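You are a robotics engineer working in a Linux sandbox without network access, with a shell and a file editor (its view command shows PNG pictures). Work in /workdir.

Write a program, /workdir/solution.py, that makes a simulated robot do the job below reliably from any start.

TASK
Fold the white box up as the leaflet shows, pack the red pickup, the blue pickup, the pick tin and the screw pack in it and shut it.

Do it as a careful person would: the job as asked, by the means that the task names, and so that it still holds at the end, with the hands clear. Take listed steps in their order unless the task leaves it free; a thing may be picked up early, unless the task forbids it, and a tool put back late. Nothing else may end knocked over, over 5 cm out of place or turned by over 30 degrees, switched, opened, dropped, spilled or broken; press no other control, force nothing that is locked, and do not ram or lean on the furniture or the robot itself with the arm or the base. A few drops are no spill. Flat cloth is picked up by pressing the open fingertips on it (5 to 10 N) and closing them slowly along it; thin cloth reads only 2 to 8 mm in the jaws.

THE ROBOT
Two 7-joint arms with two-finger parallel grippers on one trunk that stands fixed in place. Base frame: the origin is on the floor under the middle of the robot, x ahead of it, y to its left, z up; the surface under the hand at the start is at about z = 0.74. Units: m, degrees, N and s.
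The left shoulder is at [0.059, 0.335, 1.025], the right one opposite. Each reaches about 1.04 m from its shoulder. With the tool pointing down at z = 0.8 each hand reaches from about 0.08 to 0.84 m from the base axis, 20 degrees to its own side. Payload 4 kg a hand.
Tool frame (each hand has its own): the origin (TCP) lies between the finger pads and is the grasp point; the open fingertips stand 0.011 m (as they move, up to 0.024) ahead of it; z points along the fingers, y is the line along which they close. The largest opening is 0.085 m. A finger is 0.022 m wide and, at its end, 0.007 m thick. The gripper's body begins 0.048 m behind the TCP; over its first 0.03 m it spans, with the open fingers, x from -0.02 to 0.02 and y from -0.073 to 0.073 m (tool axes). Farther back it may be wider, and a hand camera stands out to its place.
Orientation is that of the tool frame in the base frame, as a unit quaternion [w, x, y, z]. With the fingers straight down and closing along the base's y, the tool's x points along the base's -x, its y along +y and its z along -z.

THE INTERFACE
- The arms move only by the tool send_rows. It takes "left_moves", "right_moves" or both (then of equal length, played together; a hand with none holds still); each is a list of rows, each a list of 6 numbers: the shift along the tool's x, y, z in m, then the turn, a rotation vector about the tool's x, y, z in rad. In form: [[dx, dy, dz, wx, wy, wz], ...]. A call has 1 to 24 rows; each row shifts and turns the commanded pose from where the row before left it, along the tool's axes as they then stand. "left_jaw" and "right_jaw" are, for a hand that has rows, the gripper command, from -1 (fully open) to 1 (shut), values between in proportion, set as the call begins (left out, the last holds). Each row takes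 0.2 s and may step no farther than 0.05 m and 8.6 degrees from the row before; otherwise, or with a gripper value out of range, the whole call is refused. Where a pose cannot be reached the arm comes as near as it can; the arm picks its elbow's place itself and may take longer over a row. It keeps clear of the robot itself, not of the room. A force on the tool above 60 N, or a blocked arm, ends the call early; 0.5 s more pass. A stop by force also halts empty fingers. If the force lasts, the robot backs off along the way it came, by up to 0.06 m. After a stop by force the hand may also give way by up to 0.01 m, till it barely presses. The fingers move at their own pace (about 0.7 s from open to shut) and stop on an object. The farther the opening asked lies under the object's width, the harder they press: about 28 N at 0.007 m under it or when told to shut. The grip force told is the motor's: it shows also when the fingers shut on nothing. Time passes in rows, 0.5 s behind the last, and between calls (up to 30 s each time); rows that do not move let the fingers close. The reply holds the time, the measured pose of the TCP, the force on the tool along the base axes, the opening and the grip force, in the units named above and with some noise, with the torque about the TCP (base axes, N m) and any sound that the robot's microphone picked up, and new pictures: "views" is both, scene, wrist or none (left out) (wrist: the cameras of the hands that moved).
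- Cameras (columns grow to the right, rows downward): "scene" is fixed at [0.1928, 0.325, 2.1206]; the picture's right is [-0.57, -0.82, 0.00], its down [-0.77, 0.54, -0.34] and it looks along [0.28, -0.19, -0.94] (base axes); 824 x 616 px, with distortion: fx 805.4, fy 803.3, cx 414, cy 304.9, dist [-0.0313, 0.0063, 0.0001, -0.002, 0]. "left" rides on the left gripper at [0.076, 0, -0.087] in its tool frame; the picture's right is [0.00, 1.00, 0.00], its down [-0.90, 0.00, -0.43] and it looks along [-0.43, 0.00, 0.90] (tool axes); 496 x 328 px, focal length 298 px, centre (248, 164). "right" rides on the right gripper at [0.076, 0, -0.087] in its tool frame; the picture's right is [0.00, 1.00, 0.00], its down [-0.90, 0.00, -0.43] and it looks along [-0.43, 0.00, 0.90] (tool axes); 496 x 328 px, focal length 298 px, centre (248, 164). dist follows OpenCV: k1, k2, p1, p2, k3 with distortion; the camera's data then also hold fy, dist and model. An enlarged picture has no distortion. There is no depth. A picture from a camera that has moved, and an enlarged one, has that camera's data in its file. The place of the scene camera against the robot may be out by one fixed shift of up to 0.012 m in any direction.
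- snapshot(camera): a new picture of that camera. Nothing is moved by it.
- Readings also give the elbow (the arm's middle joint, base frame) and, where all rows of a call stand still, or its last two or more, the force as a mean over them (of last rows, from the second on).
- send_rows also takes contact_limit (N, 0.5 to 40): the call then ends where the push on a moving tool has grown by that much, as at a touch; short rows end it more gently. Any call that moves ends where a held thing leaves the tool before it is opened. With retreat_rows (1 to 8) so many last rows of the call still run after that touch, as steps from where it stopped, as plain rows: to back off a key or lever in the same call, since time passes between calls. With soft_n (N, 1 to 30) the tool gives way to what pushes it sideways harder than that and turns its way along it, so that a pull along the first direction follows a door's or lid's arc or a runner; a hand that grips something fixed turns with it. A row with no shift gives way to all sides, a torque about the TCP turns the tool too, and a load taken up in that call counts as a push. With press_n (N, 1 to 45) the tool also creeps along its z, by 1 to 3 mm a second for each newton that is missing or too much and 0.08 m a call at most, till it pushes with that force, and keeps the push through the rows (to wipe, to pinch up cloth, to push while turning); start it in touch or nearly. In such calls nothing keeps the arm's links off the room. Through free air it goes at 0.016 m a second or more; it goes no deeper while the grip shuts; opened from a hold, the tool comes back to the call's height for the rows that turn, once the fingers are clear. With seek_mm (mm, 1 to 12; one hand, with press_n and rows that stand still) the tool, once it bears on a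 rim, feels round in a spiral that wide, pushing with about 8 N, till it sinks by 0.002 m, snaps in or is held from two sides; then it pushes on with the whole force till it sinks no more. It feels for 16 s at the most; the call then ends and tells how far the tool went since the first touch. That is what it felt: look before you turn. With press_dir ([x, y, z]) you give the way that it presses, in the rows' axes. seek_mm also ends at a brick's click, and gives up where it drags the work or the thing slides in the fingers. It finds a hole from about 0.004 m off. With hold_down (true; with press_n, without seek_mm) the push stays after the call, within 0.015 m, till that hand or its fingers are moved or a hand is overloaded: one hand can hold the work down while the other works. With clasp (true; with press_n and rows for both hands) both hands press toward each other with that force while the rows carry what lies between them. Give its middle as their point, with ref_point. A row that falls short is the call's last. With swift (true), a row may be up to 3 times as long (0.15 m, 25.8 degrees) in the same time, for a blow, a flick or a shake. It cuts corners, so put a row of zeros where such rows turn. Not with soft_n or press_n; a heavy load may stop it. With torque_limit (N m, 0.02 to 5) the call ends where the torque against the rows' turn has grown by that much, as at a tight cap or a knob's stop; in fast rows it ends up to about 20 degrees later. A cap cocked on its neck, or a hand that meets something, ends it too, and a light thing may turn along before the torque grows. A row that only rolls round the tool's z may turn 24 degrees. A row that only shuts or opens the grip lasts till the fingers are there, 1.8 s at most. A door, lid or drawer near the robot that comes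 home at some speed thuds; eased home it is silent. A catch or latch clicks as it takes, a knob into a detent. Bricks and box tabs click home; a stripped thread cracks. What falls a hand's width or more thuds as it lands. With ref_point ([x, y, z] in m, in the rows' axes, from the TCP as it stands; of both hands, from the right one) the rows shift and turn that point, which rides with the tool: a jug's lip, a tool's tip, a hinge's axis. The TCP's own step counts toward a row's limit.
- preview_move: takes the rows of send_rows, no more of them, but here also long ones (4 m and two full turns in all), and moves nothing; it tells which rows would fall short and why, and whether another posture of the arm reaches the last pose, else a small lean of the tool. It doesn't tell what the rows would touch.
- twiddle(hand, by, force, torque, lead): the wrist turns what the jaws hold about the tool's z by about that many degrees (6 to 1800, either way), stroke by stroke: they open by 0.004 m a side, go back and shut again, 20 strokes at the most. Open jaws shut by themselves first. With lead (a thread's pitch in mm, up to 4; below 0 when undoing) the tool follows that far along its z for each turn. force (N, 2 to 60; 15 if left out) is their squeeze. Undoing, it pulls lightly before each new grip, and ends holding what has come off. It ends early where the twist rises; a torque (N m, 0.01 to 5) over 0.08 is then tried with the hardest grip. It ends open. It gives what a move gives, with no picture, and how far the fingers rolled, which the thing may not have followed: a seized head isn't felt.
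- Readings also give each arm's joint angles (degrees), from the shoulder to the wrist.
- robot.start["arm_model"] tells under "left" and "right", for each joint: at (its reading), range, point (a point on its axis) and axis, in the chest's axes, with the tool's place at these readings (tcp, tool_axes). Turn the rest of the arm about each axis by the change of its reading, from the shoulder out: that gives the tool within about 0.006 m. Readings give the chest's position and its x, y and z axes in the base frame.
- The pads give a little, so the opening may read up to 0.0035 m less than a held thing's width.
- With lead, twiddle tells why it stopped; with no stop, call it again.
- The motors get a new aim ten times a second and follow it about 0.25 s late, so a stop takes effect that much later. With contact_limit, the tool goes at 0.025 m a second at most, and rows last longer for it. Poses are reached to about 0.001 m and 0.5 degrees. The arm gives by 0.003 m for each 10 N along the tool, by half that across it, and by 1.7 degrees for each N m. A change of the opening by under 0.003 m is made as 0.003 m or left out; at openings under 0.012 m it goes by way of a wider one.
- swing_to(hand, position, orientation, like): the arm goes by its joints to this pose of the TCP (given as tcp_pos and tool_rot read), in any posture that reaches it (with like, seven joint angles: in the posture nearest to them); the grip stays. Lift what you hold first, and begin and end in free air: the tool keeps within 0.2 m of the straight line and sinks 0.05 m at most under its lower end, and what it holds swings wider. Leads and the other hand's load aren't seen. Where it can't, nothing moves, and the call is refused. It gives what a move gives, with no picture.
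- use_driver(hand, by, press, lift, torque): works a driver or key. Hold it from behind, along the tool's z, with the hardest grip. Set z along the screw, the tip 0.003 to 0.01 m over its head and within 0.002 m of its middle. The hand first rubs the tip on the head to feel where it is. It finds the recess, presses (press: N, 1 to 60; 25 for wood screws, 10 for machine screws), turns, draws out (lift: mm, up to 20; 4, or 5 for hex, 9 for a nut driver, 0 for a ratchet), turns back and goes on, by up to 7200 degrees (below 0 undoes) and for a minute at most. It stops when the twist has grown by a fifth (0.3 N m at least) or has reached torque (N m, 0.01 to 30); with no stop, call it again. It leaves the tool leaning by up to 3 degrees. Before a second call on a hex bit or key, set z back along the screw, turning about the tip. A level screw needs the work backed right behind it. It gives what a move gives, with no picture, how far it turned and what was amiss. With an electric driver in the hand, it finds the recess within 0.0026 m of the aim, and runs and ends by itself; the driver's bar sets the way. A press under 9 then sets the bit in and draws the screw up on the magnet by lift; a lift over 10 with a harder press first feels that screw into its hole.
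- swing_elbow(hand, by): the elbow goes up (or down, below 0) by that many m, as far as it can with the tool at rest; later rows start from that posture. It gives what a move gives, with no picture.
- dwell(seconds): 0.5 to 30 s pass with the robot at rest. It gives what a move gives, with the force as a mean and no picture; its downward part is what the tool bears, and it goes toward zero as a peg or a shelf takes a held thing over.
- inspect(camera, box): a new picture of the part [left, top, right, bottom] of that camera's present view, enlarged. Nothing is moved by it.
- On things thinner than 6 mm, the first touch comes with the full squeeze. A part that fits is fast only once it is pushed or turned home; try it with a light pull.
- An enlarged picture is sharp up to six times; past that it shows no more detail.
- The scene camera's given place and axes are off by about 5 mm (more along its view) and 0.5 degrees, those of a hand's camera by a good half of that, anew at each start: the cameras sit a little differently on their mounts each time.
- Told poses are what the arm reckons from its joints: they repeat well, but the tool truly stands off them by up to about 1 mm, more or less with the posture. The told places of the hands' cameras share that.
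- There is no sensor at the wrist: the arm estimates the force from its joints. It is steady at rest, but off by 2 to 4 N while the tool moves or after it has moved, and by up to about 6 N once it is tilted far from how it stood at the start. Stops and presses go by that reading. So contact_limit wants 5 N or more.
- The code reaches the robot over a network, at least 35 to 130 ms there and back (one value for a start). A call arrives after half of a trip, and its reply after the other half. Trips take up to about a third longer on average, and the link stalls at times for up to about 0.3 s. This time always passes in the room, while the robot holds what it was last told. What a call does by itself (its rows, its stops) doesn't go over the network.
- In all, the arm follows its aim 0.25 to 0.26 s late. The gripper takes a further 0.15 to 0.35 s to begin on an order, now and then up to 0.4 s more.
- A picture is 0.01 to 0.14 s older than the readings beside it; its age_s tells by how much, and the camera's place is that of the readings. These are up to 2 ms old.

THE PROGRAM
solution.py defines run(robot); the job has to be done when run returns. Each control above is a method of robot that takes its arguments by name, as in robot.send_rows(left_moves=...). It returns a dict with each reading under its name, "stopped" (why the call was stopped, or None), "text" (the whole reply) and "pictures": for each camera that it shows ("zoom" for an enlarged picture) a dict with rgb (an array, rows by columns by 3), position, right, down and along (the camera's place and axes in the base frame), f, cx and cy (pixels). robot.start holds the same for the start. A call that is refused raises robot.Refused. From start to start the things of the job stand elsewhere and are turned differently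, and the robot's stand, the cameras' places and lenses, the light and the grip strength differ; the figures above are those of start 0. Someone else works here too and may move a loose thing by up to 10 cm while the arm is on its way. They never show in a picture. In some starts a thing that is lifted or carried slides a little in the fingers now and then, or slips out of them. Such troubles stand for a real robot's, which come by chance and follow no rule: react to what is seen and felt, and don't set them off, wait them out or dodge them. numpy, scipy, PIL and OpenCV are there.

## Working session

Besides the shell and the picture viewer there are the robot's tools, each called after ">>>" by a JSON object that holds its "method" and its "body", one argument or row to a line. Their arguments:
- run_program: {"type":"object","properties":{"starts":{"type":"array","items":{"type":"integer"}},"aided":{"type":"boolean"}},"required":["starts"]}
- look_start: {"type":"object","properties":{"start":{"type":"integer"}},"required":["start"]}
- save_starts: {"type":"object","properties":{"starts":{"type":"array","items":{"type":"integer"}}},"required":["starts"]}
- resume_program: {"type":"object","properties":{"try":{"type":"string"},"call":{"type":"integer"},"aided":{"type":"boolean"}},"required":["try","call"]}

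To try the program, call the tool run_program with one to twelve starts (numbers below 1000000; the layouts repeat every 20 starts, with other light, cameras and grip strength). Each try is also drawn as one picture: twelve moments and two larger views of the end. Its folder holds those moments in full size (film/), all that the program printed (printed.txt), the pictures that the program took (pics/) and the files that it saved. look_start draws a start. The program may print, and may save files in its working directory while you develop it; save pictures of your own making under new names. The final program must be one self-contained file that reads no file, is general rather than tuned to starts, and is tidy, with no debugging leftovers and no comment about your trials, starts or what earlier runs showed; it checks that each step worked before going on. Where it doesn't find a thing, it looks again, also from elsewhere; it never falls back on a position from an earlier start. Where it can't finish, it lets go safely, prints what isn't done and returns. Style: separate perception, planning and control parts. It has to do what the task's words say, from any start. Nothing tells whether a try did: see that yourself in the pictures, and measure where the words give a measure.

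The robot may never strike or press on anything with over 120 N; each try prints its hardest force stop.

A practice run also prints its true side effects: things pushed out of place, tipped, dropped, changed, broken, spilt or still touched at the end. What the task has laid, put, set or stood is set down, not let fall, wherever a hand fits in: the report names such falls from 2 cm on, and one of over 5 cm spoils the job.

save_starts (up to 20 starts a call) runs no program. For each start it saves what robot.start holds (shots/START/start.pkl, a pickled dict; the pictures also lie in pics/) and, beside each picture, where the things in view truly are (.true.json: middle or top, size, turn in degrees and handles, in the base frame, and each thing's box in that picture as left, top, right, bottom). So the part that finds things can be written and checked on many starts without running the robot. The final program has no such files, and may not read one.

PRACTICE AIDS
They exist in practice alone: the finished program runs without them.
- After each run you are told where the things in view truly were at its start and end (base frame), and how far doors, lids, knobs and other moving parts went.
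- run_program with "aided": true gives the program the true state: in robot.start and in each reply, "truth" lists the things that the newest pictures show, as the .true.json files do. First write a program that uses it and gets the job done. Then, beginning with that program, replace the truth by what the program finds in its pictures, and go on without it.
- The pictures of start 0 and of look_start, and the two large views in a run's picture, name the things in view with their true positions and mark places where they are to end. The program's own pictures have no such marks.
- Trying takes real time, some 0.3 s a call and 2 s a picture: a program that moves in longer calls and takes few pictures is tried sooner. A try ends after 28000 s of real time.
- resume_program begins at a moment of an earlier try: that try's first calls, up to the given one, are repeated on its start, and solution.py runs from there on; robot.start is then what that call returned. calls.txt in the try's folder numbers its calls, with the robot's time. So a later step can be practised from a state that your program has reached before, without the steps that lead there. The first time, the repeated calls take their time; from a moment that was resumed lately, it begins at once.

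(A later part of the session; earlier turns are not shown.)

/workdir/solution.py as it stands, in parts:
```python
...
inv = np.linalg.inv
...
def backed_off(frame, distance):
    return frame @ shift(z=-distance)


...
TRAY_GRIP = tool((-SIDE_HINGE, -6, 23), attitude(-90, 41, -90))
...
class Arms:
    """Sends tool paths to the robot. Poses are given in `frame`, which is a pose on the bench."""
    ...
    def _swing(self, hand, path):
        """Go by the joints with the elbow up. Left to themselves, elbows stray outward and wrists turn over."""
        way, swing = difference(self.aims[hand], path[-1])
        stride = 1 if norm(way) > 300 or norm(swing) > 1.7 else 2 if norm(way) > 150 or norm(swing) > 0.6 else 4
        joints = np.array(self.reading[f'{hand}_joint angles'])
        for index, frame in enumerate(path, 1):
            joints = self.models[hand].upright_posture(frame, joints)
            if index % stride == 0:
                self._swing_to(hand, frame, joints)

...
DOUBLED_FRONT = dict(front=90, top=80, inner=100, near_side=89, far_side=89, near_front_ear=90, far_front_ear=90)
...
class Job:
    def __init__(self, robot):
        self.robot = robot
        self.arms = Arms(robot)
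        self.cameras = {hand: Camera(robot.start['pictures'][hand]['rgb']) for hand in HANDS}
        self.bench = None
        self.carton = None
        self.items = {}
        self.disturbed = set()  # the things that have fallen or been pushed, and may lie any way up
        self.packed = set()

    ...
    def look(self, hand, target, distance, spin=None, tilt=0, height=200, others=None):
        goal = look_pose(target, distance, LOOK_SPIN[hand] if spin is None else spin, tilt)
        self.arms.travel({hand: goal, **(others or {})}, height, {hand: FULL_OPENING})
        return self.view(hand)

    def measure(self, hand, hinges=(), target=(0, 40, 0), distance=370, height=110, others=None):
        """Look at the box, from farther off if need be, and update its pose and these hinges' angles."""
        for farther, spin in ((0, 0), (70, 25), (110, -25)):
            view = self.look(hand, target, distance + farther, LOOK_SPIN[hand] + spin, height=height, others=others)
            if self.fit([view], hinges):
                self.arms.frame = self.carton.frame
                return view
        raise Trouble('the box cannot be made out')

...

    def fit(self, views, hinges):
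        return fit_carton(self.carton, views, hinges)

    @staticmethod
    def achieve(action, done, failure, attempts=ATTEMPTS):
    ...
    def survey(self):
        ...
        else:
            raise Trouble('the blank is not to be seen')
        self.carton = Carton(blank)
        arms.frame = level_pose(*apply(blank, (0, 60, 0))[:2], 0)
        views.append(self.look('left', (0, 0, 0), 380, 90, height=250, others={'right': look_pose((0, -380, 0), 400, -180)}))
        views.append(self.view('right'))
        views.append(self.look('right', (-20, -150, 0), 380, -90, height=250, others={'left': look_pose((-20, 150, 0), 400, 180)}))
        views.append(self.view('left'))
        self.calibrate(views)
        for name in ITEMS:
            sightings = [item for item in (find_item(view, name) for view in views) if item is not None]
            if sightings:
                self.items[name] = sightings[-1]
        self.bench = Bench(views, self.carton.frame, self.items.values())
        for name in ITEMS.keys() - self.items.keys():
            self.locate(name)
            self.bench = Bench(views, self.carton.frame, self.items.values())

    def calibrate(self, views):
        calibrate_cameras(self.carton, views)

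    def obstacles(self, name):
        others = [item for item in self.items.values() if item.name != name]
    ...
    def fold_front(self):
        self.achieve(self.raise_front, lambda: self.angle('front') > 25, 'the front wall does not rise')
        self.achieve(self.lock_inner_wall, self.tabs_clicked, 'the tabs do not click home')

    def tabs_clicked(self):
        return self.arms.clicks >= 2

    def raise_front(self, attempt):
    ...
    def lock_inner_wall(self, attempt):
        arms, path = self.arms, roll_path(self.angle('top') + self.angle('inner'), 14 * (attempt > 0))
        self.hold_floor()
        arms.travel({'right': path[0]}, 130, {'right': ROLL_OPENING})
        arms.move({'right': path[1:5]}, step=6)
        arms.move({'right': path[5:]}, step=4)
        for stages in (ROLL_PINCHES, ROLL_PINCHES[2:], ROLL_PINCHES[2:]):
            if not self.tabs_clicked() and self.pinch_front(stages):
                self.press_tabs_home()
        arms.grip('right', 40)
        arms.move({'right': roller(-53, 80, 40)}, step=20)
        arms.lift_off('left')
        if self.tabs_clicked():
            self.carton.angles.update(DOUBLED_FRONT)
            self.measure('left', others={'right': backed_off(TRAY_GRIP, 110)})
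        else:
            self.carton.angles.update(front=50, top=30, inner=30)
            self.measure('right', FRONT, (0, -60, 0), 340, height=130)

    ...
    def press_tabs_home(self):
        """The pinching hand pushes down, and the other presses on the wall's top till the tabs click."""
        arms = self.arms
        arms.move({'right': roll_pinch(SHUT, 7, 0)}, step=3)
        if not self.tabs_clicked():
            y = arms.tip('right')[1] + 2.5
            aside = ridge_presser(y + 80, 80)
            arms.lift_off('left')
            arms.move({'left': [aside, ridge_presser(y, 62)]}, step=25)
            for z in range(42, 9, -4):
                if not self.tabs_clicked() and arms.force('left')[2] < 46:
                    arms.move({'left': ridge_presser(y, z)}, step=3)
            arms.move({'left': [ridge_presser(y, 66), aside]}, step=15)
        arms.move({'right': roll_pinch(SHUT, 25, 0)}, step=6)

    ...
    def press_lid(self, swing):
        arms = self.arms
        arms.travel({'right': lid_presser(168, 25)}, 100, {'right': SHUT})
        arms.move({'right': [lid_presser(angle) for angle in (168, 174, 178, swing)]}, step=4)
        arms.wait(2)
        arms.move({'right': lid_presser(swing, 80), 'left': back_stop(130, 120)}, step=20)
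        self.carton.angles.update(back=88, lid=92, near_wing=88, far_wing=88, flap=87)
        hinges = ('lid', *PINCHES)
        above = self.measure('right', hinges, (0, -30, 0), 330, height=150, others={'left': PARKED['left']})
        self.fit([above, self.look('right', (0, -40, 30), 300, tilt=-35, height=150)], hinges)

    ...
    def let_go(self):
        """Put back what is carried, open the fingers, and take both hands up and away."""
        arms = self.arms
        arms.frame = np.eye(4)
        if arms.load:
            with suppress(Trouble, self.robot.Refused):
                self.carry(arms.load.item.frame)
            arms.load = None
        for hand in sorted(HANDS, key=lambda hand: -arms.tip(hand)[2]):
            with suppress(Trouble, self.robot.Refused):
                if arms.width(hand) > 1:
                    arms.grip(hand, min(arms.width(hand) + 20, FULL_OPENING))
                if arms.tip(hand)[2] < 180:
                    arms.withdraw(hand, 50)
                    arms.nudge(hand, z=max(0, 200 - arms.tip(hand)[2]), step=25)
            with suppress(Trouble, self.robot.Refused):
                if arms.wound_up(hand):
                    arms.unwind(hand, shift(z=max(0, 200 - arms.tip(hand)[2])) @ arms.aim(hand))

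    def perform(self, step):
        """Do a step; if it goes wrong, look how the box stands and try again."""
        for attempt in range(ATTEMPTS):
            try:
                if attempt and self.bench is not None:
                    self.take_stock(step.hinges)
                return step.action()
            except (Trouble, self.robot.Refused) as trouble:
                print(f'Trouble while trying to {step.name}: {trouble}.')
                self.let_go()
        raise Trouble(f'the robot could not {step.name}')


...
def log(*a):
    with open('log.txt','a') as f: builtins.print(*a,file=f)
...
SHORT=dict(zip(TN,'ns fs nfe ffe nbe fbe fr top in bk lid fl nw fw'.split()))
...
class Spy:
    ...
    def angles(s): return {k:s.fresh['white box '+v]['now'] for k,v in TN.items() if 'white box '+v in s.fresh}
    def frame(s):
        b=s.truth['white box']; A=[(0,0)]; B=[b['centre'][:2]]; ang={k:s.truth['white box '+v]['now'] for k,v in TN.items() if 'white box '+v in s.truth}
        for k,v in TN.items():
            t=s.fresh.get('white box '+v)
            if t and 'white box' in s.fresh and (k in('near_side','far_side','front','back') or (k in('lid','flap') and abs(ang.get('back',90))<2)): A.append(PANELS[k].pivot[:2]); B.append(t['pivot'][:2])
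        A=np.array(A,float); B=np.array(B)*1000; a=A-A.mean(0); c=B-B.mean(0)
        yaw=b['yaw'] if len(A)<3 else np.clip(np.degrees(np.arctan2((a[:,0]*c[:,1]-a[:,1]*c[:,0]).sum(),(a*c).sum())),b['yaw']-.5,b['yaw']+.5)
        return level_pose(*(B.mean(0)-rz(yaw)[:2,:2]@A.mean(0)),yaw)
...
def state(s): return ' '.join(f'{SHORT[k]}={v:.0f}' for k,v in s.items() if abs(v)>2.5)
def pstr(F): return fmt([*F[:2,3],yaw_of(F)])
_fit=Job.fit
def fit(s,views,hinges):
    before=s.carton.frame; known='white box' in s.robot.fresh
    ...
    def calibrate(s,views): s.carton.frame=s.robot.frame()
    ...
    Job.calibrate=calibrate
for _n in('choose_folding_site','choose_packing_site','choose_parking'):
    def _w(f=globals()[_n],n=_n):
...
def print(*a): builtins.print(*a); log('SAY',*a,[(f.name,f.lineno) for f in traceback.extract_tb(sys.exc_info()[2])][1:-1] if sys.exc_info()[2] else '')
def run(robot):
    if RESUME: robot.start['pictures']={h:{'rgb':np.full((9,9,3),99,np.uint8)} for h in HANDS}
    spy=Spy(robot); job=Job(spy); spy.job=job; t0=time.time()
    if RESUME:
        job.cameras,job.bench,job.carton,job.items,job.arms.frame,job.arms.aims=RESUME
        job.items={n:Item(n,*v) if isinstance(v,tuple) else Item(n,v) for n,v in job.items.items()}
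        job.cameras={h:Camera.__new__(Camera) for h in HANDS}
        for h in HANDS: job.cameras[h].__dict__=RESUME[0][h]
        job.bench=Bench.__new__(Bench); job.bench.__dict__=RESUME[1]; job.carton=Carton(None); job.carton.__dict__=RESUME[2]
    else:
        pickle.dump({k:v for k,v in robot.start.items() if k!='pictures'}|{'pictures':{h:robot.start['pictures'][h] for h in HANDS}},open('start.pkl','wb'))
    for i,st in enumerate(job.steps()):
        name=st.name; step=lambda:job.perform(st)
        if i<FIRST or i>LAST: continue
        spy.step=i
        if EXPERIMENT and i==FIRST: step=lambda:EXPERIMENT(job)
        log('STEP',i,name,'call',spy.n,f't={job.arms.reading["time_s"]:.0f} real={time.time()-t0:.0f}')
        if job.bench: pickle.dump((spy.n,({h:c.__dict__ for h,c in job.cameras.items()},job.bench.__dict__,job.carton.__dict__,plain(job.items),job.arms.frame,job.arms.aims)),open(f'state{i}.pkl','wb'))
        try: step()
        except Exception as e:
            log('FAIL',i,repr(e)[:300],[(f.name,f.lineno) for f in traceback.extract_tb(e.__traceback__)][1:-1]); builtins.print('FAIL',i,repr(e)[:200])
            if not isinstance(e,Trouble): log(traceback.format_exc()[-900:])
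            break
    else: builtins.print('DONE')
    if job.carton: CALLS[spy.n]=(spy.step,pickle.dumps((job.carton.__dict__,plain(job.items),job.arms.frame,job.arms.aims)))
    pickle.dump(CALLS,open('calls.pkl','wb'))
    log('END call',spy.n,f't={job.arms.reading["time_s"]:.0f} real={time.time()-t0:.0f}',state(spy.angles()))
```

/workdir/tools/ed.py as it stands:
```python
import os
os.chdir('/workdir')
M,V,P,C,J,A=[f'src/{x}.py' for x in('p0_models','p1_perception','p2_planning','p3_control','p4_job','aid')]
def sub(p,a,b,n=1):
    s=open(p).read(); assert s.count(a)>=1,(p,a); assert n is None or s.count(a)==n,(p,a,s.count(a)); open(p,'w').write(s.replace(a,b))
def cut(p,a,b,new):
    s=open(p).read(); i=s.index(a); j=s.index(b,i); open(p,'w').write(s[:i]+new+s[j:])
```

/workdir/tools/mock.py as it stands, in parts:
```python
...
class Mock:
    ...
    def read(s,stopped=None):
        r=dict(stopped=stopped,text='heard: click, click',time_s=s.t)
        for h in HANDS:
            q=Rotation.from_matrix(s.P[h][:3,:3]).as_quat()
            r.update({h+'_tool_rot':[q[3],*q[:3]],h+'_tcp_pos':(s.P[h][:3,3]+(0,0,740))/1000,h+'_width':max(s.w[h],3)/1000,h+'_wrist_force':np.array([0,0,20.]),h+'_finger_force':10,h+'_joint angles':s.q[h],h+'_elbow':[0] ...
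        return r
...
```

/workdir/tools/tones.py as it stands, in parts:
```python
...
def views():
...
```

```bash
cd /workdir; python3 - <<'E'
exec(open('tools/ed.py').read())
sub(J,"""    def fit(self, views, hinges):
        return fit_carton(self.carton, views, hinges)

""","")
sub(J,"if self.fit([view], hinges):","if fit_carton(self.carton, [view], hinges):")
sub(J,"        self.fit([above, self.look('right', (0, -40, 30), 300, tilt=-35, height=150)], hinges)",
      "        aslant = self.look('right', (0, -40, 30), 300, tilt=-35, height=150)\n        fit_carton(self.carton, [above, aslant], hinges)")
sub(J,"""    def calibrate(self, views):
        calibrate_cameras(self.carton, views)

""","")
sub(J,"        self.calibrate(views)\n","        calibrate_cameras(self.carton, views)\n")
sub(J,"""'the tabs do not click home')

""","""'the tabs do not click home')
        self.carton.angles.update(DOUBLED_FRONT)
        self.measure('left', others={'right': backed_off(TRAY_GRIP, 110)})

""")
sub(J,"""        if self.tabs_clicked():
            self.carton.angles.update(DOUBLED_FRONT)
            self.measure('left', others={'right': backed_off(TRAY_GRIP, 110)})
        else:
""","""        if not self.tabs_clicked():
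""")
sub(J,"suppress(Trouble, self.robot.Refused)","suppress(*self.mishaps)",None)
sub(J,"except (Trouble, self.robot.Refused) as trouble:","except self.mishaps as trouble:")
sub(J,"        self.arms = Arms(robot)\n","        self.mishaps = (Trouble, robot.Refused, ValueError, ArithmeticError, cv2.error)\n        self.arms = Arms(robot)\n")
sub(C,'"""Go by the joints with the elbow up. Left to themselves, elbows stray outward and wrists turn over."""','"""Go along a path by the joints, with the elbow up and the forearm not turned over."""')
cut(A,"_fit=Job.fit\n","for _n in('choose_folding_site'",'''_fit=fit_carton; SPY=[]
def fit_carton(c,views,hinges=()):
    R=SPY[0]; before=c.frame; known='white box' in R.fresh
    with open('fits.txt','a') as f: builtins.print(views[0].tag,*hinges,file=f)
    r=_fit(c,views,hinges)
    log('  FIT',views[0].tag,'moved',pstr(inv(before)@c.frame),' '.join(f'{SHORT[k]}={c.angles[k]:.0f}' for k in hinges),*(['err',pstr(inv(R.frame())@c.frame),'true',state(R.angles())] if known else []))
    return r
_cal=calibrate_cameras
def calibrate_cameras(c,views):
    _cal(c,views); R=SPY[0]
    if 'white box' in R.truth: log('  CAL err',pstr(inv(R.frame())@c.frame))
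''')
sub(A,"spy=Spy(robot); job=Job(spy);","spy=Spy(robot); SPY[:]=[spy]; job=Job(spy);")
E
./mk final; awk 'length>120{print FILENAME":"FNR": "length}' src/p*.py | wc -l; awk 'length>120{print FILENAME":"FNR": "$0}' src/p*.py; python3 -m pyflakes solution.py; python3 tools/audit.py 2>&1 | head -20
```

```text
43
src/p0_models.py:192:         wing = here([(82.5, 131), (92, 134), (98, 138), (106, 148), (114, 162), (121.5, 176), (121.5, 246), (82.5, 261)])
src/p0_models.py:242:     return raised(np.concatenate([np.linspace(a, b, int(norm(b - a) / spacing) + 2) for polygon in map(np.array, polygons)
src/p1_perception.py:55:         return np.stack([picture['cx'] + picture['f'] * x, picture['cy'] + picture.get('fy', picture['f']) * y], -1) - 0.5
src/p1_perception.py:71:             'wood': (np.abs(red + 0.3 * blue) < 0.11) & (blue > -0.42) & (blue < 0.13 + 0.2 * np.clip(light + 0.3, -0.3, 0.2)) & (light > -1.2),
src/p1_perception.py:101:                 cv2.fillConvexPoly(clear, cv2.convexHull(np.round(self.project(apply(places[name], corners))).astype(np.int32)), 0)
src/p1_perception.py:251:         cast = self.eyes + (points - self.eyes) * (self.eyes[..., 2:] - SILHOUETTE_LEVEL) / (self.eyes[..., 2:] - points[:, 2:])
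src/p1_perception.py:261:         covered = np.concatenate([view.sample(depth, view.project(points)[None])[0] for view, depth in self.depths.items()])
src/p1_perception.py:268:         return least_squares(self.errors, values, x_scale=(1, 1, 1, 0.03, 0.03, 0.03), diff_step=1e-3, max_nfev=steps, args=(give,))
src/p1_perception.py:414:         best = 1 + np.argmax(np.minimum(drops, 0.3 + 0.2 * drops)[:, 1:-1] * (1 - 0.3 * abs(offsets[1:-1]) / reach), axis=1)
src/p1_perception.py:425:         return np.sum((self.view.project(self.points + 0.01 * velocities) - self.pixels) * self.normals, axis=-1).T / 0.01
src/p1_perception.py:462:             weights = 0.3 * np.clip(drops / 0.15 - 0.5, 0, 1) / (1 + ((offsets - slopes @ step) / max(scale, 0.8)) ** 2) ** 2
src/p2_planning.py:90:     return np.concatenate([apply(frame, BLANK_RIM) for frame in slide_path(start, site)[1:]] + [apply(site, FINGER_LANES)])
src/p2_planning.py:120:                  ear_finger('near_back_ear', 90, 0, attitude(180, 20, 60)), lid_clasp(156, 95), lid_clasp(131, 100), lid_clasp(116, 112)],
src/p2_planning.py:121:         'right': [tool((*kind.place[:2], 70), attitude()) for kind in ITEMS.values()] + [wing_finger(116, 114), tucker(155, 50)],
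src/p2_planning.py:133:                     + sum(6 * max(0, 42 - BENCH.at(d, walls).min()) + 10 * max(0, 12 - BENCH.at(d, lid).min()) for d in distances)
src/p2_planning.py:143:     room = np.min([bench.room, taken - 15, *(item_distance(other) for other in items.values() if other.name != item.name)], 0)
src/p2_planning.py:152:             cost = (0.2 * norm(spot - item.middle[:2]) + 0.15 * abs(swing) + 8 * max(0, 22 - BENCH.at(room, points).min())
src/p2_planning.py:172:         points += [apply(item.frame, rim([item.outline(), item.outline() / 2], 8) + (0, 0, item.height)) for item in others]
src/p2_planning.py:188:                                                for distance, height in ((self.bench.room, 40), (self.bench.headroom, 280))))
src/p2_planning.py:241:                 options.append((40 * bool(pitch or roll) + abs(pitch) + 5 * abs(roll) + 1.5 * (22 - play) + wrist_cost(target)
src/p2_planning.py:295:     return (spin + 30) % 360 - 30 if hand == 'left' else (spin - bearing(hand, frame)) % 360 - 360 + bearing(hand, frame)
src/p2_planning.py:389: # Angles and squeezes for `front_arc`. With a light squeeze the fold at the wall's top gives first, not the one next to it.
src/p2_planning.py:419:         _, y, z = apply(folded('inner', front=front, top=top, inner=bend - top), (0, INNER_HINGE - along, HALF_CARD - 5 - gap))
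src/p3_control.py:70:             plan = {hand: [self.aims[hand]] * (len(paths[hand]) * place) + paths[hand] for place, hand in enumerate(order)}
src/p3_control.py:138:             call = {f'{hand}_jaw': float(np.clip(1 - 2 * opening / FULL_OPENING, -1, 1)) for hand, opening in openings.items()}
src/p4_job.py:13: SIDE_SQUEEZES = {'near': (10, 14, 12, 17, 10), 'far': (17, 19, 15, 21, 17)}     # how far a fingertip aims into a side's edge
src/p4_job.py:114:         views.append(self.look('left', (0, 0, 0), 380, 90, height=250, others={'right': look_pose((0, -380, 0), 400, -180)}))
src/p4_job.py:116:         views.append(self.look('right', (-20, -150, 0), 380, -90, height=250, others={'left': look_pose((-20, 150, 0), 400, 180)}))
src/p4_job.py:181:         self.achieve(lambda attempt: self.drag_blank(site, min(5 + 2 * attempt, 9)), arrived, 'the blank does not slide', 5)
src/p4_job.py:189:         arms.move({hand: [drag_pose(hand, frame, -depth) for frame in slide_path(start, site)] for hand in HANDS}, step=8)
src/p4_job.py:205:         arms.travel({worker: side_finger(sign, SIDE_EDGE + 7, 8), holder: hold_pose(holder, spot, 8)}, 110, dict.fromkeys(HANDS, SHUT))
src/p4_job.py:214:         arms.move({worker: side_sweep(sign, z, (120, 100)) + [side_finger(sign, 118, 38), side_finger(sign, 118, 70)]}, step=10)
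src/p4_job.py:227:             arms.move({worker: [side_arc(sign, edge, z, angle, squeeze) for angle in (*range(6, 43, 6), *[42] * 8)]}, step=3)
src/p4_job.py:257:         self.arms.move({hand: [ear_finger(name, side, angle, rotation) for angle in np.linspace(0, overfold, 15)]}, step=8)
src/p4_job.py:281:         arms.move({'right': [front_sweep(angle, np.interp(angle, (20, 100), (35, 20))) for angle in np.linspace(15, 107, 24)]}, step=7)
src/p4_job.py:283:         arms.move({'right': [front_sweep(angle, 25) for angle in range(100, 49, -10)] + [front_finger(-175, 80, 25)]}, step=20)
src/p4_job.py:288:         """Push a fingertip against the edge of the flat inner wall and lift it by friction; again if the edge slips off."""
src/p4_job.py:400:         arms.move({'left': [scoop_pose(name, back, tilt) for back in rise] + [folded('back', back=79) @ pinch_pose(name)],
src/p4_job.py:490:             if self.pick(name, attempt) and self.carry(choose_parking(self.bench, self.arms.load, self.items, keep_clear)):
src/p4_job.py:550:         arms.travel({'left': shift(z=70) @ lid_raiser(start, 12), 'right': front_stop(-86)}, 190, {'left': LID_OPENING, 'right': SHUT})
src/p4_job.py:557:         arms.move({'left': [lid_clasp(swing, 78) for swing in lowering], 'right': [wing_finger(swing, 79) for swing in lowering]}, step=8)
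src/p4_job.py:561:         self.measure('right', ('back', 'lid', *PINCHES), (0, -30, 0), 350, height=170, others={'left': back_stop(130, 120)})
src/p4_job.py:565:         arms.travel({'left': back_stop(90), 'right': backed_off(tucker(155, 50), 20)}, 150, {'left': SHUT, 'right': TUCK_OPENING})
python3.13: No module named pyflakes
```

```bash
cd /workdir && ls && wc -l src/*.py solution.py && awk 'length>120{print FILENAME":"FNR": "$0}' src/p*.py
```

```text
__pycache__
dev
keep
mk
old
pics
pr
ps
runs
shots
sm
solution.py
src
start0
tools
   137 src/aid.py
   286 src/p0_models.py
   524 src/p1_perception.py
   527 src/p2_planning.py
   202 src/p3_control.py
   626 src/p4_job.py
  2165 solution.py
  4467 total
src/p0_models.py:192:         wing = here([(82.5, 131), (92, 134), (98, 138), (106, 148), (114, 162), (121.5, 176), (121.5, 246), (82.5, 261)])
src/p0_models.py:242:     return raised(np.concatenate([np.linspace(a, b, int(norm(b - a) / spacing) + 2) for polygon in map(np.array, polygons)
src/p1_perception.py:55:         return np.stack([picture['cx'] + picture['f'] * x, picture['cy'] + picture.get('fy', picture['f']) * y], -1) - 0.5
src/p1_perception.py:71:             'wood': (np.abs(red + 0.3 * blue) < 0.11) & (blue > -0.42) & (blue < 0.13 + 0.2 * np.clip(light + 0.3, -0.3, 0.2)) & (light > -1.2),
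src/p1_perception.py:101:                 cv2.fillConvexPoly(clear, cv2.convexHull(np.round(self.project(apply(places[name], corners))).astype(np.int32)), 0)
src/p1_perception.py:251:         cast = self.eyes + (points - self.eyes) * (self.eyes[..., 2:] - SILHOUETTE_LEVEL) / (self.eyes[..., 2:] - points[:, 2:])
src/p1_perception.py:261:         covered = np.concatenate([view.sample(depth, view.project(points)[None])[0] for view, depth in self.depths.items()])
src/p1_perception.py:268:         return least_squares(self.errors, values, x_scale=(1, 1, 1, 0.03, 0.03, 0.03), diff_step=1e-3, max_nfev=steps, args=(give,))
src/p1_perception.py:414:         best = 1 + np.argmax(np.minimum(drops, 0.3 + 0.2 * drops)[:, 1:-1] * (1 - 0.3 * abs(offsets[1:-1]) / reach), axis=1)
src/p1_perception.py:425:         return np.sum((self.view.project(self.points + 0.01 * velocities) - self.pixels) * self.normals, axis=-1).T / 0.01
src/p1_perception.py:462:             weights = 0.3 * np.clip(drops / 0.15 - 0.5, 0, 1) / (1 + ((offsets - slopes @ step) / max(scale, 0.8)) ** 2) ** 2
src/p2_planning.py:90:     return np.concatenate([apply(frame, BLANK_RIM) for frame in slide_path(start, site)[1:]] + [apply(site, FINGER_LANES)])
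src/p2_planning.py:120:                  ear_finger('near_back_ear', 90, 0, attitude(180, 20, 60)), lid_clasp(156, 95), lid_clasp(131, 100), lid_clasp(116, 112)],
src/p2_planning.py:121:         'right': [tool((*kind.place[:2], 70), attitude()) for kind in ITEMS.values()] + [wing_finger(116, 114), tucker(155, 50)],
src/p2_planning.py:133:                     + sum(6 * max(0, 42 - BENCH.at(d, walls).min()) + 10 * max(0, 12 - BENCH.at(d, lid).min()) for d in distances)
src/p2_planning.py:143:     room = np.min([bench.room, taken - 15, *(item_distance(other) for other in items.values() if other.name != item.name)], 0)
src/p2_planning.py:152:             cost = (0.2 * norm(spot - item.middle[:2]) + 0.15 * abs(swing) + 8 * max(0, 22 - BENCH.at(room, points).min())
src/p2_planning.py:172:         points += [apply(item.frame, rim([item.outline(), item.outline() / 2], 8) + (0, 0, item.height)) for item in others]
src/p2_planning.py:188:                                                for distance, height in ((self.bench.room, 40), (self.bench.headroom, 280))))
src/p2_planning.py:241:                 options.append((40 * bool(pitch or roll) + abs(pitch) + 5 * abs(roll) + 1.5 * (22 - play) + wrist_cost(target)
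src/p2_planning.py:295:     return (spin + 30) % 360 - 30 if hand == 'left' else (spin - bearing(hand, frame)) % 360 - 360 + bearing(hand, frame)
src/p2_planning.py:389: # Angles and squeezes for `front_arc`. With a light squeeze the fold at the wall's top gives first, not the one next to it.
src/p2_planning.py:419:         _, y, z = apply(folded('inner', front=front, top=top, inner=bend - top), (0, INNER_HINGE - along, HALF_CARD - 5 - gap))
src/p3_control.py:70:             plan = {hand: [self.aims[hand]] * (len(paths[hand]) * place) + paths[hand] for place, hand in enumerate(order)}
src/p3_control.py:138:             call = {f'{hand}_jaw': float(np.clip(1 - 2 * opening / FULL_OPENING, -1, 1)) for hand, opening in openings.items()}
src/p4_job.py:13: SIDE_SQUEEZES = {'near': (10, 14, 12, 17, 10), 'far': (17, 19, 15, 21, 17)}     # how far a fingertip aims into a side's edge
src/p4_job.py:114:         views.append(self.look('left', (0, 0, 0), 380, 90, height=250, others={'right': look_pose((0, -380, 0), 400, -180)}))
src/p4_job.py:116:         views.append(self.look('right', (-20, -150, 0), 380, -90, height=250, others={'left': look_pose((-20, 150, 0), 400, 180)}))
src/p4_job.py:181:         self.achieve(lambda attempt: self.drag_blank(site, min(5 + 2 * attempt, 9)), arrived, 'the blank does not slide', 5)
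src/p4_job.py:189:         arms.move({hand: [drag_pose(hand, frame, -depth) for frame in slide_path(start, site)] for hand in HANDS}, step=8)
src/p4_job.py:205:         arms.travel({worker: side_finger(sign, SIDE_EDGE + 7, 8), holder: hold_pose(holder, spot, 8)}, 110, dict.fromkeys(HANDS, SHUT))
src/p4_job.py:214:         arms.move({worker: side_sweep(sign, z, (120, 100)) + [side_finger(sign, 118, 38), side_finger(sign, 118, 70)]}, step=10)
src/p4_job.py:227:             arms.move({worker: [side_arc(sign, edge, z, angle, squeeze) for angle in (*range(6, 43, 6), *[42] * 8)]}, step=3)
src/p4_job.py:257:         self.arms.move({hand: [ear_finger(name, side, angle, rotation) for angle in np.linspace(0, overfold, 15)]}, step=8)
src/p4_job.py:281:         arms.move({'right': [front_sweep(angle, np.interp(angle, (20, 100), (35, 20))) for angle in np.linspace(15, 107, 24)]}, step=7)
src/p4_job.py:283:         arms.move({'right': [front_sweep(angle, 25) for angle in range(100, 49, -10)] + [front_finger(-175, 80, 25)]}, step=20)
src/p4_job.py:288:         """Push a fingertip against the edge of the flat inner wall and lift it by friction; again if the edge slips off."""
src/p4_job.py:400:         arms.move({'left': [scoop_pose(name, back, tilt) for back in rise] + [folded('back', back=79) @ pinch_pose(name)],
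src/p4_job.py:490:             if self.pick(name, attempt) and self.carry(choose_parking(self.bench, self.arms.load, self.items, keep_clear)):
src/p4_job.py:550:         arms.travel({'left': shift(z=70) @ lid_raiser(start, 12), 'right': front_stop(-86)}, 190, {'left': LID_OPENING, 'right': SHUT})
src/p4_job.py:557:         arms.move({'left': [lid_clasp(swing, 78) for swing in lowering], 'right': [wing_finger(swing, 79) for swing in lowering]}, step=8)
src/p4_job.py:561:         self.measure('right', ('back', 'lid', *PINCHES), (0, -30, 0), 350, height=170, others={'left': back_stop(130, 120)})
src/p4_job.py:565:         arms.travel({'left': back_stop(90), 'right': backed_off(tucker(155, 50), 20)}, 150, {'left': SHUT, 'right': TUCK_OPENING})
```

```bash
cd /workdir && cat src/p4_job.py | head -330
```

```text
# --------------------------------------------------------------------------------------------
# Control: the job, step by step
# --------------------------------------------------------------------------------------------

SHUT = 0.0
ATTEMPTS = 3
PICK_ATTEMPTS = 8
OVER_BENCH = 40.0   # the height at which things are carried while the box is flat
OVER_WALLS = 68.0   # and once its walls stand
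PLAY = 5.5          # a thing may lie so far off its place in the box
CREASE_TIME = 5.0   # a fold keeps more of its angle when it is held for a few seconds
SIDE_SQUEEZES = {'near': (10, 14, 12, 17, 10), 'far': (17, 19, 15, 21, 17)}     # how far a fingertip aims into a side's edge
FRONT_SQUEEZES = (9.5, 8, 11, 9, 12)
SIDE_HOLDS = {'near': (38, 12), 'far': (-38, -25)}      # where the other hand holds the floor down meanwhile
LOOK_SPIN = {'left': 180, 'right': -90}
SIDES = ('near_side', 'far_side')
FRONT = ('front', 'top', 'inner')
FRONT_EARS = ('near_front_ear', 'far_front_ear')
BACK_EARS = ('far_back_ear', 'near_back_ear')
DOUBLED_FRONT = dict(front=90, top=80, inner=100, near_side=89, far_side=89, near_front_ear=90, far_front_ear=90)
PARKED = {'left': tool((-20, 220, 260), attitude(180)), 'right': tool((-30, -230, 180), attitude(-90))}
AT_EASE = tool((430, -200, 200), attitude(-90))     # the right hand, in the bench frame
SURVEY_STATIONS = (   # for the left and the right camera: the point looked at, distance, spin and tilt
    (((400, 290, 0), 450, 180, 0), ((400, -130, 0), 450, -180, 0)),
    (((500, 260, 0), 480, 90, 0), ((500, 20, 0), 480, -90, -20)),
    (((560, 300, 0), 480, 0, 22), ((560, 0, 0), 480, 0, 22)))
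SEARCH_STATIONS = tuple(((x, y, 0), 420, -40, tilt) for x, y, tilt in (
    (480, -120, 10), (700, -120, 30), (380, -250, 0), (540, 60, 25), (650, -300, 30)))

Step = namedtuple('Step', 'name action hinges')


class Job:
    def __init__(self, robot):
        self.robot = robot
        self.mishaps = (Trouble, robot.Refused, ValueError, ArithmeticError, cv2.error)
        self.arms = Arms(robot)
        self.cameras = {hand: Camera(robot.start['pictures'][hand]['rgb']) for hand in HANDS}
        self.bench = None
        self.carton = None
        self.items = {}
        self.disturbed = set()  # the things that have fallen or been pushed, and may lie any way up
        self.packed = set()

    def steps(self):
        return [
            Step('find the box and the things', self.survey, ()),
            Step('lay the blank out with room around it', self.make_room, ()),
            Step('fold the sides up', self.fold_sides, SIDES),
            Step('fold the front ears in', self.fold_front_ears, FRONT_EARS),
            Step('raise the front wall and lock the inner wall', self.fold_front, FRONT),
            Step('fold the back ears in', self.fold_back_ears, BACK_EARS),
            Step('raise the back wall and fold the wings and the tuck flap', self.fold_lid, ('back', *PINCHES)),
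            Step('pack the things', self.pack, ('back',)),
            Step('shut the lid', self.shut, ('back', 'lid', *PINCHES)),
        ]

    # Looking

    def view(self, hand):
        self.arms.wait(0.5)
        picture = self.robot.snapshot(camera=hand)['pictures'][hand]
        return View(self.cameras[hand], picture, self.arms.reading)

    def look(self, hand, target, distance, spin=None, tilt=0, height=200, others=None):
        goal = look_pose(target, distance, LOOK_SPIN[hand] if spin is None else spin, tilt)
        self.arms.travel({hand: goal, **(others or {})}, height, {hand: FULL_OPENING})
        return self.view(hand)

    def measure(self, hand, hinges=(), target=(0, 40, 0), distance=370, height=110, others=None):
        """Look at the box, from farther off if need be, and update its pose and these hinges' angles."""
        for farther, spin in ((0, 0), (70, 25), (110, -25)):
            view = self.look(hand, target, distance + farther, LOOK_SPIN[hand] + spin, height=height, others=others)
            if fit_carton(self.carton, [view], hinges):
                self.arms.frame = self.carton.frame
                return view
        raise Trouble('the box cannot be made out')

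    def take_stock(self, hinges):
        """Look at the whole box, with the right hand out of the way."""
        self.arms.frame = self.carton.frame
        self.measure('left', hinges, (0, 80, 0), 430, height=230, others={'right': PARKED['right']})

    @staticmethod
    def achieve(action, done, failure, attempts=ATTEMPTS):
        """Do something till it is done, a few times at most."""
        for attempt in range(attempts):
            if not done():
                action(attempt)
        if not done():
            raise Trouble(failure)

    def angle(self, name):
        return self.carton.angles[name]

    def survey(self):
        arms = self.arms
        arms.frame = np.eye(4)
        views = [self.view(hand) for hand in HANDS]
        arms.unwind('left', look_pose((520, 240, 0), 470, 0, 22))
        arms.unwind('right', look_pose((590, -150, 0), 490, 0, 28))
        views += [self.view(hand) for hand in HANDS]
        for left, right in SURVEY_STATIONS:
            arms.travel({'left': look_pose(*left), 'right': look_pose(*right)}, 280)
            views += [self.view(hand) for hand in HANDS]
            blank = find_blank(views[-6:])
            if blank is not None:
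                break
        else:
            raise Trouble('the blank is not to be seen')
        self.carton = Carton(blank)
        arms.frame = level_pose(*apply(blank, (0, 60, 0))[:2], 0)
        views.append(self.look('left', (0, 0, 0), 380, 90, height=250, others={'right': look_pose((0, -380, 0), 400, -180)}))
        views.append(self.view('right'))
        views.append(self.look('right', (-20, -150, 0), 380, -90, height=250, others={'left': look_pose((-20, 150, 0), 400, 180)}))
        views.append(self.view('left'))
        calibrate_cameras(self.carton, views)
        for name in ITEMS:
            sightings = [item for item in (find_item(view, name) for view in views) if item is not None]
            if sightings:
                self.items[name] = sightings[-1]
        self.bench = Bench(views, self.carton.frame, self.items.values())
        for name in ITEMS.keys() - self.items.keys():
            self.locate(name)
            self.bench = Bench(views, self.carton.frame, self.items.values())

    def obstacles(self, name):
        others = [item for item in self.items.values() if item.name != name]
        return Obstacles(self.bench, self.carton, others, self.arms.aims['left'])

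    def peer(self, frame):
        """A picture from this pose of the right hand, however it is turned."""
        self.arms.travel({'right': frame}, 170, {'right': FULL_OPENING}, by_joints=True)
        return self.view('right')

    def whereabouts(self, name):
        """Where to look for a thing: where it last was, and then wherever its colour shows on the bench."""
        if name in self.items:
            yield self.items[name].middle
        for station in SEARCH_STATIONS:
            outline = silhouette(self.peer(look_pose(*station)), name, np.array(station[0]), 330)
            if outline is not None:
                yield outline.mean(0)

    def locate(self, name):
        """Find a thing that may lie any way up, by looking at it from four sides."""
        self.arms.frame = np.eye(4)
        obstacles = self.obstacles(name)
        for point in self.whereabouts(name):
            views = []
            for side in range(4):
                views.append(self.peer(viewpoints(raised(point[:2], 15), obstacles)[side]))
                outline = silhouette(views[-1], name, point, 160)
                point = point if outline is None else outline.mean(0)
            self.arms.travel({'right': AT_EASE}, 170, by_joints=True)
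            item = fit_item(views, name, point, self.carton)
            if item is not None:
                self.items[name] = item
                self.disturbed.discard(name)
                return
        raise Trouble(f'the {name} is not to be seen')

    # Making room

    def make_room(self):
        site, in_way = choose_folding_site(self.bench, self.carton.frame, self.items)
        self.arms.frame = self.carton.frame
        if in_way:
            self.arms.travel({'left': PARKED['left']}, 200)
        for name in in_way:
            tray = apply(site @ shift(y=-70), TRAY_RIM)
            self.put_aside(name, [swept_by_blank(self.carton.frame, site), tray])
        self.arms.frame = site
        self.measure('left', others={'right': PARKED['right']}, height=180)

        def arrived():
            way, swing = difference(site, self.carton.frame)
            return norm(way) < 7 and np.degrees(norm(swing)) < 2.5

        self.achieve(lambda attempt: self.drag_blank(site, min(5 + 2 * attempt, 9)), arrived, 'the blank does not slide', 5)

    def drag_blank(self, site, depth):
        """Press on both ends of the blank and slide it."""
        arms, start = self.arms, self.carton.frame
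        arms.frame = np.eye(4)
        arms.travel({hand: drag_pose(hand, start, 10) for hand in HANDS}, 90, dict.fromkeys(HANDS, SHUT))
        arms.move({hand: drag_pose(hand, start, -depth) for hand in HANDS}, step=4)
        arms.move({hand: [drag_pose(hand, frame, -depth) for frame in slide_path(start, site)] for hand in HANDS}, step=8)
        arms.move({hand: drag_pose(hand, site, 15) for hand in HANDS}, step=5)
        self.carton.frame = arms.frame = site
        self.measure('left', others={'right': shift(z=100) @ inv(site) @ drag_pose('right', site, 0)})

    # Leaflet steps 2 to 5

    def fold_sides(self):
        for end, worker in (('near', 'right'), ('far', 'left')):
            name = f'{end}_side'
            self.achieve(lambda attempt: self.fold_side(end, worker),
                         lambda: self.angle(name) > 62, f'the {end} side does not stay up')

    def fold_side(self, end, worker):
        arms, sign, holder = self.arms, ENDS[end], OTHER[worker]
        spot = SIDE_HOLDS[end]
        arms.travel({worker: side_finger(sign, SIDE_EDGE + 7, 8), holder: hold_pose(holder, spot, 8)}, 110, dict.fromkeys(HANDS, SHUT))
        z = arms.touch_down(worker, 14)
        z = 0 if z is None else z
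        arms.press_down(holder, hold_pose(holder, spot), 36)
        if self.angle(f'{end}_side') < 12:
            self.lift_side(end, worker, z)
        arms.move({worker: side_sweep(sign, z, range(15, 46, 10))}, step=5)
        arms.move({worker: side_sweep(sign, z, range(57, 148, 10))}, step=7)
        arms.wait(CREASE_TIME)
        arms.move({worker: side_sweep(sign, z, (120, 100)) + [side_finger(sign, 118, 38), side_finger(sign, 118, 70)]}, step=10)
        arms.lift_off(holder)
        self.carton.angles[f'{end}_side'] = 78
        self.measure('left', SIDES, others={'right': tool((-35, -150, 110), HOLD_ATTITUDE['right'])})

    def lift_side(self, end, worker, z):
        """Push a fingertip against the edge of a flat side and lift it by friction; again if the edge slips off."""
        arms, sign, holder = self.arms, ENDS[end], OTHER[worker]
        held, edge = arms.aim(holder), SIDE_EDGE
        for squeeze in SIDE_SQUEEZES[end]:
            arms.move({worker: [side_arc(sign, edge, z, 0, depth) for depth in (-6, 0, squeeze)],
                       holder: [held, held, shift(x=0.45 * sign * squeeze) @ held]}, step=3)
            edge = sign * arms.tip(worker)[0]
            arms.move({worker: [side_arc(sign, edge, z, angle, squeeze) for angle in (*range(6, 43, 6), *[42] * 8)]}, step=3)
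            held_back = sign * arms.lag(worker)[0] > 3
            arms.move({worker: [side_arc(sign, edge, z, 42, -6), side_finger(sign, edge + 6, z + 25),
                                side_finger(sign, edge + 6, z + 2)], holder: held}, step=10)
            if held_back:
                return

    def hold_floor(self):
        if self.arms.tip('left')[2] > 20:
            self.arms.travel({'left': hold_pose('left', (0, 50), 8)}, 110, {'left': SHUT})
        self.arms.press_down('left', hold_pose('left', (0, 50)), 30)

    def fold_front_ears(self):
        self.hold_floor()
        self.fold_ears(FRONT_EARS, 'right', 140, (0, -40, 0))

    def fold_ears(self, names, hand, overfold, target):
        def action(attempt):
            for name in names:
                if self.angle(name) < 66:
                    self.fold_ear(name, hand, overfold + 6 * attempt)
            self.measure(hand, names + SIDES, target, 330)

        self.achieve(action, lambda: min(map(self.angle, names)) >= 66, 'an ear does not stay folded in')

    def fold_ear(self, name, hand, overfold):
        end = name.split('_')[0]
        rotation = attitude(0, 20, -120) if hand == 'right' else attitude(180, 20, 90 + 30 * ENDS[end])
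        side = min(self.angle(f'{end}_side') + 2, 90)
        self.arms.travel({hand: ear_finger(name, side, -5, rotation, 5)}, 75, {hand: SHUT})
        self.arms.move({hand: [ear_finger(name, side, angle, rotation) for angle in np.linspace(0, overfold, 15)]}, step=8)
        self.arms.wait(CREASE_TIME)
        back = [ear_finger(name, side, angle, rotation) for angle in np.linspace(overfold - 15, 65, 5)]
        self.arms.move({hand: back + [shift(z=40) @ back[-1]]}, step=12)
        self.carton.angles[name] = 82

    def fold_front(self):
        self.achieve(self.raise_front, lambda: self.angle('front') > 25, 'the front wall does not rise')
        self.achieve(self.lock_inner_wall, self.tabs_clicked, 'the tabs do not click home')
        self.carton.angles.update(DOUBLED_FRONT)
        self.measure('left', others={'right': backed_off(TRAY_GRIP, 110)})

    def tabs_clicked(self):
        return self.arms.clicks >= 2

    def raise_front(self, attempt):
        arms = self.arms
        arms.travel({'right': front_arc(7, 0, -5.5)}, 90, {'right': SHUT})
        z = arms.touch_down('right', 13)
        z = 0.5 if z is None else z + 0.3
        self.hold_floor()
        self.crease_wall_top(z)
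        arms.move({'right': [front_finger(-195, 40, 20), front_finger(-190, 15, 35)]}, step=10)
        arms.move({'right': [front_sweep(9, 35, 95), front_sweep(9, 35)]}, step=5)
        arms.move({'right': [front_sweep(angle, np.interp(angle, (20, 100), (35, 20))) for angle in np.linspace(15, 107, 24)]}, step=7)
        arms.wait(4)
        arms.move({'right': [front_sweep(angle, 25) for angle in range(100, 49, -10)] + [front_finger(-175, 80, 25)]}, step=20)
        self.carton.angles.update(front=45, top=26, inner=5)
        self.measure('right', ('front', 'top'), (0, -60, 0), 340, height=130)

    def crease_wall_top(self, z):
        """Push a fingertip against the edge of the flat inner wall and lift it by friction; again if the edge slips off."""
        arms = self.arms
        for squeeze in FRONT_SQUEEZES:
            arms.move({'right': [front_arc(z, 0, -5.5), front_arc(z, 0, squeeze)]}, step=3)
            slack = squeeze + arms.lag('right')[1]
            if slack > squeeze - 3:
                break
            arms.move({'right': [front_arc(z, angle, depth + slack) for angle, depth in FRONT_LIFT]}, step=4)
            if arms.lag('right')[1] < -2.5:
                arms.move({'right': [front_arc(z, angle, depth + slack) for angle, depth in FRONT_CREASE]}, step=4)
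                arms.move({'right': front_arc(z, 35, -10)}, step=10)
                return
            arms.move({'right': [front_arc(z, 16, -12), front_arc(z + 3, 0, -8)]}, step=10)
        arms.move({'right': front_arc(z, 0, -15)}, step=10)

    def lock_inner_wall(self, attempt):
        arms, path = self.arms, roll_path(self.angle('top') + self.angle('inner'), 14 * (attempt > 0))
        self.hold_floor()
        arms.travel({'right': path[0]}, 130, {'right': ROLL_OPENING})
        arms.move({'right': path[1:5]}, step=6)
        arms.move({'right': path[5:]}, step=4)
        for stages in (ROLL_PINCHES, ROLL_PINCHES[2:], ROLL_PINCHES[2:]):
            if not self.tabs_clicked() and self.pinch_front(stages):
                self.press_tabs_home()
        arms.grip('right', 40)
        arms.move({'right': roller(-53, 80, 40)}, step=20)
        arms.lift_off('left')
        if not self.tabs_clicked():
            self.carton.angles.update(front=50, top=30, inner=30)
            self.measure('right', FRONT, (0, -60, 0), 340, height=130)

    def pinch_front(self, stages):
        """Squeeze the inner wall against the front wall; True if it lies flat on it."""
        for opening, z, lean in stages:
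            self.arms.move({'right': [roll_pinch(opening, z, lean)] * 3}, step=4, openings={'right': opening})
        return self.arms.width('right') < 11.5

    def press_tabs_home(self):
        """The pinching hand pushes down, and the other presses on the wall's top till the tabs click."""
        arms = self.arms
        arms.move({'right': roll_pinch(SHUT, 7, 0)}, step=3)
        if not self.tabs_clicked():
            y = arms.tip('right')[1] + 2.5
```

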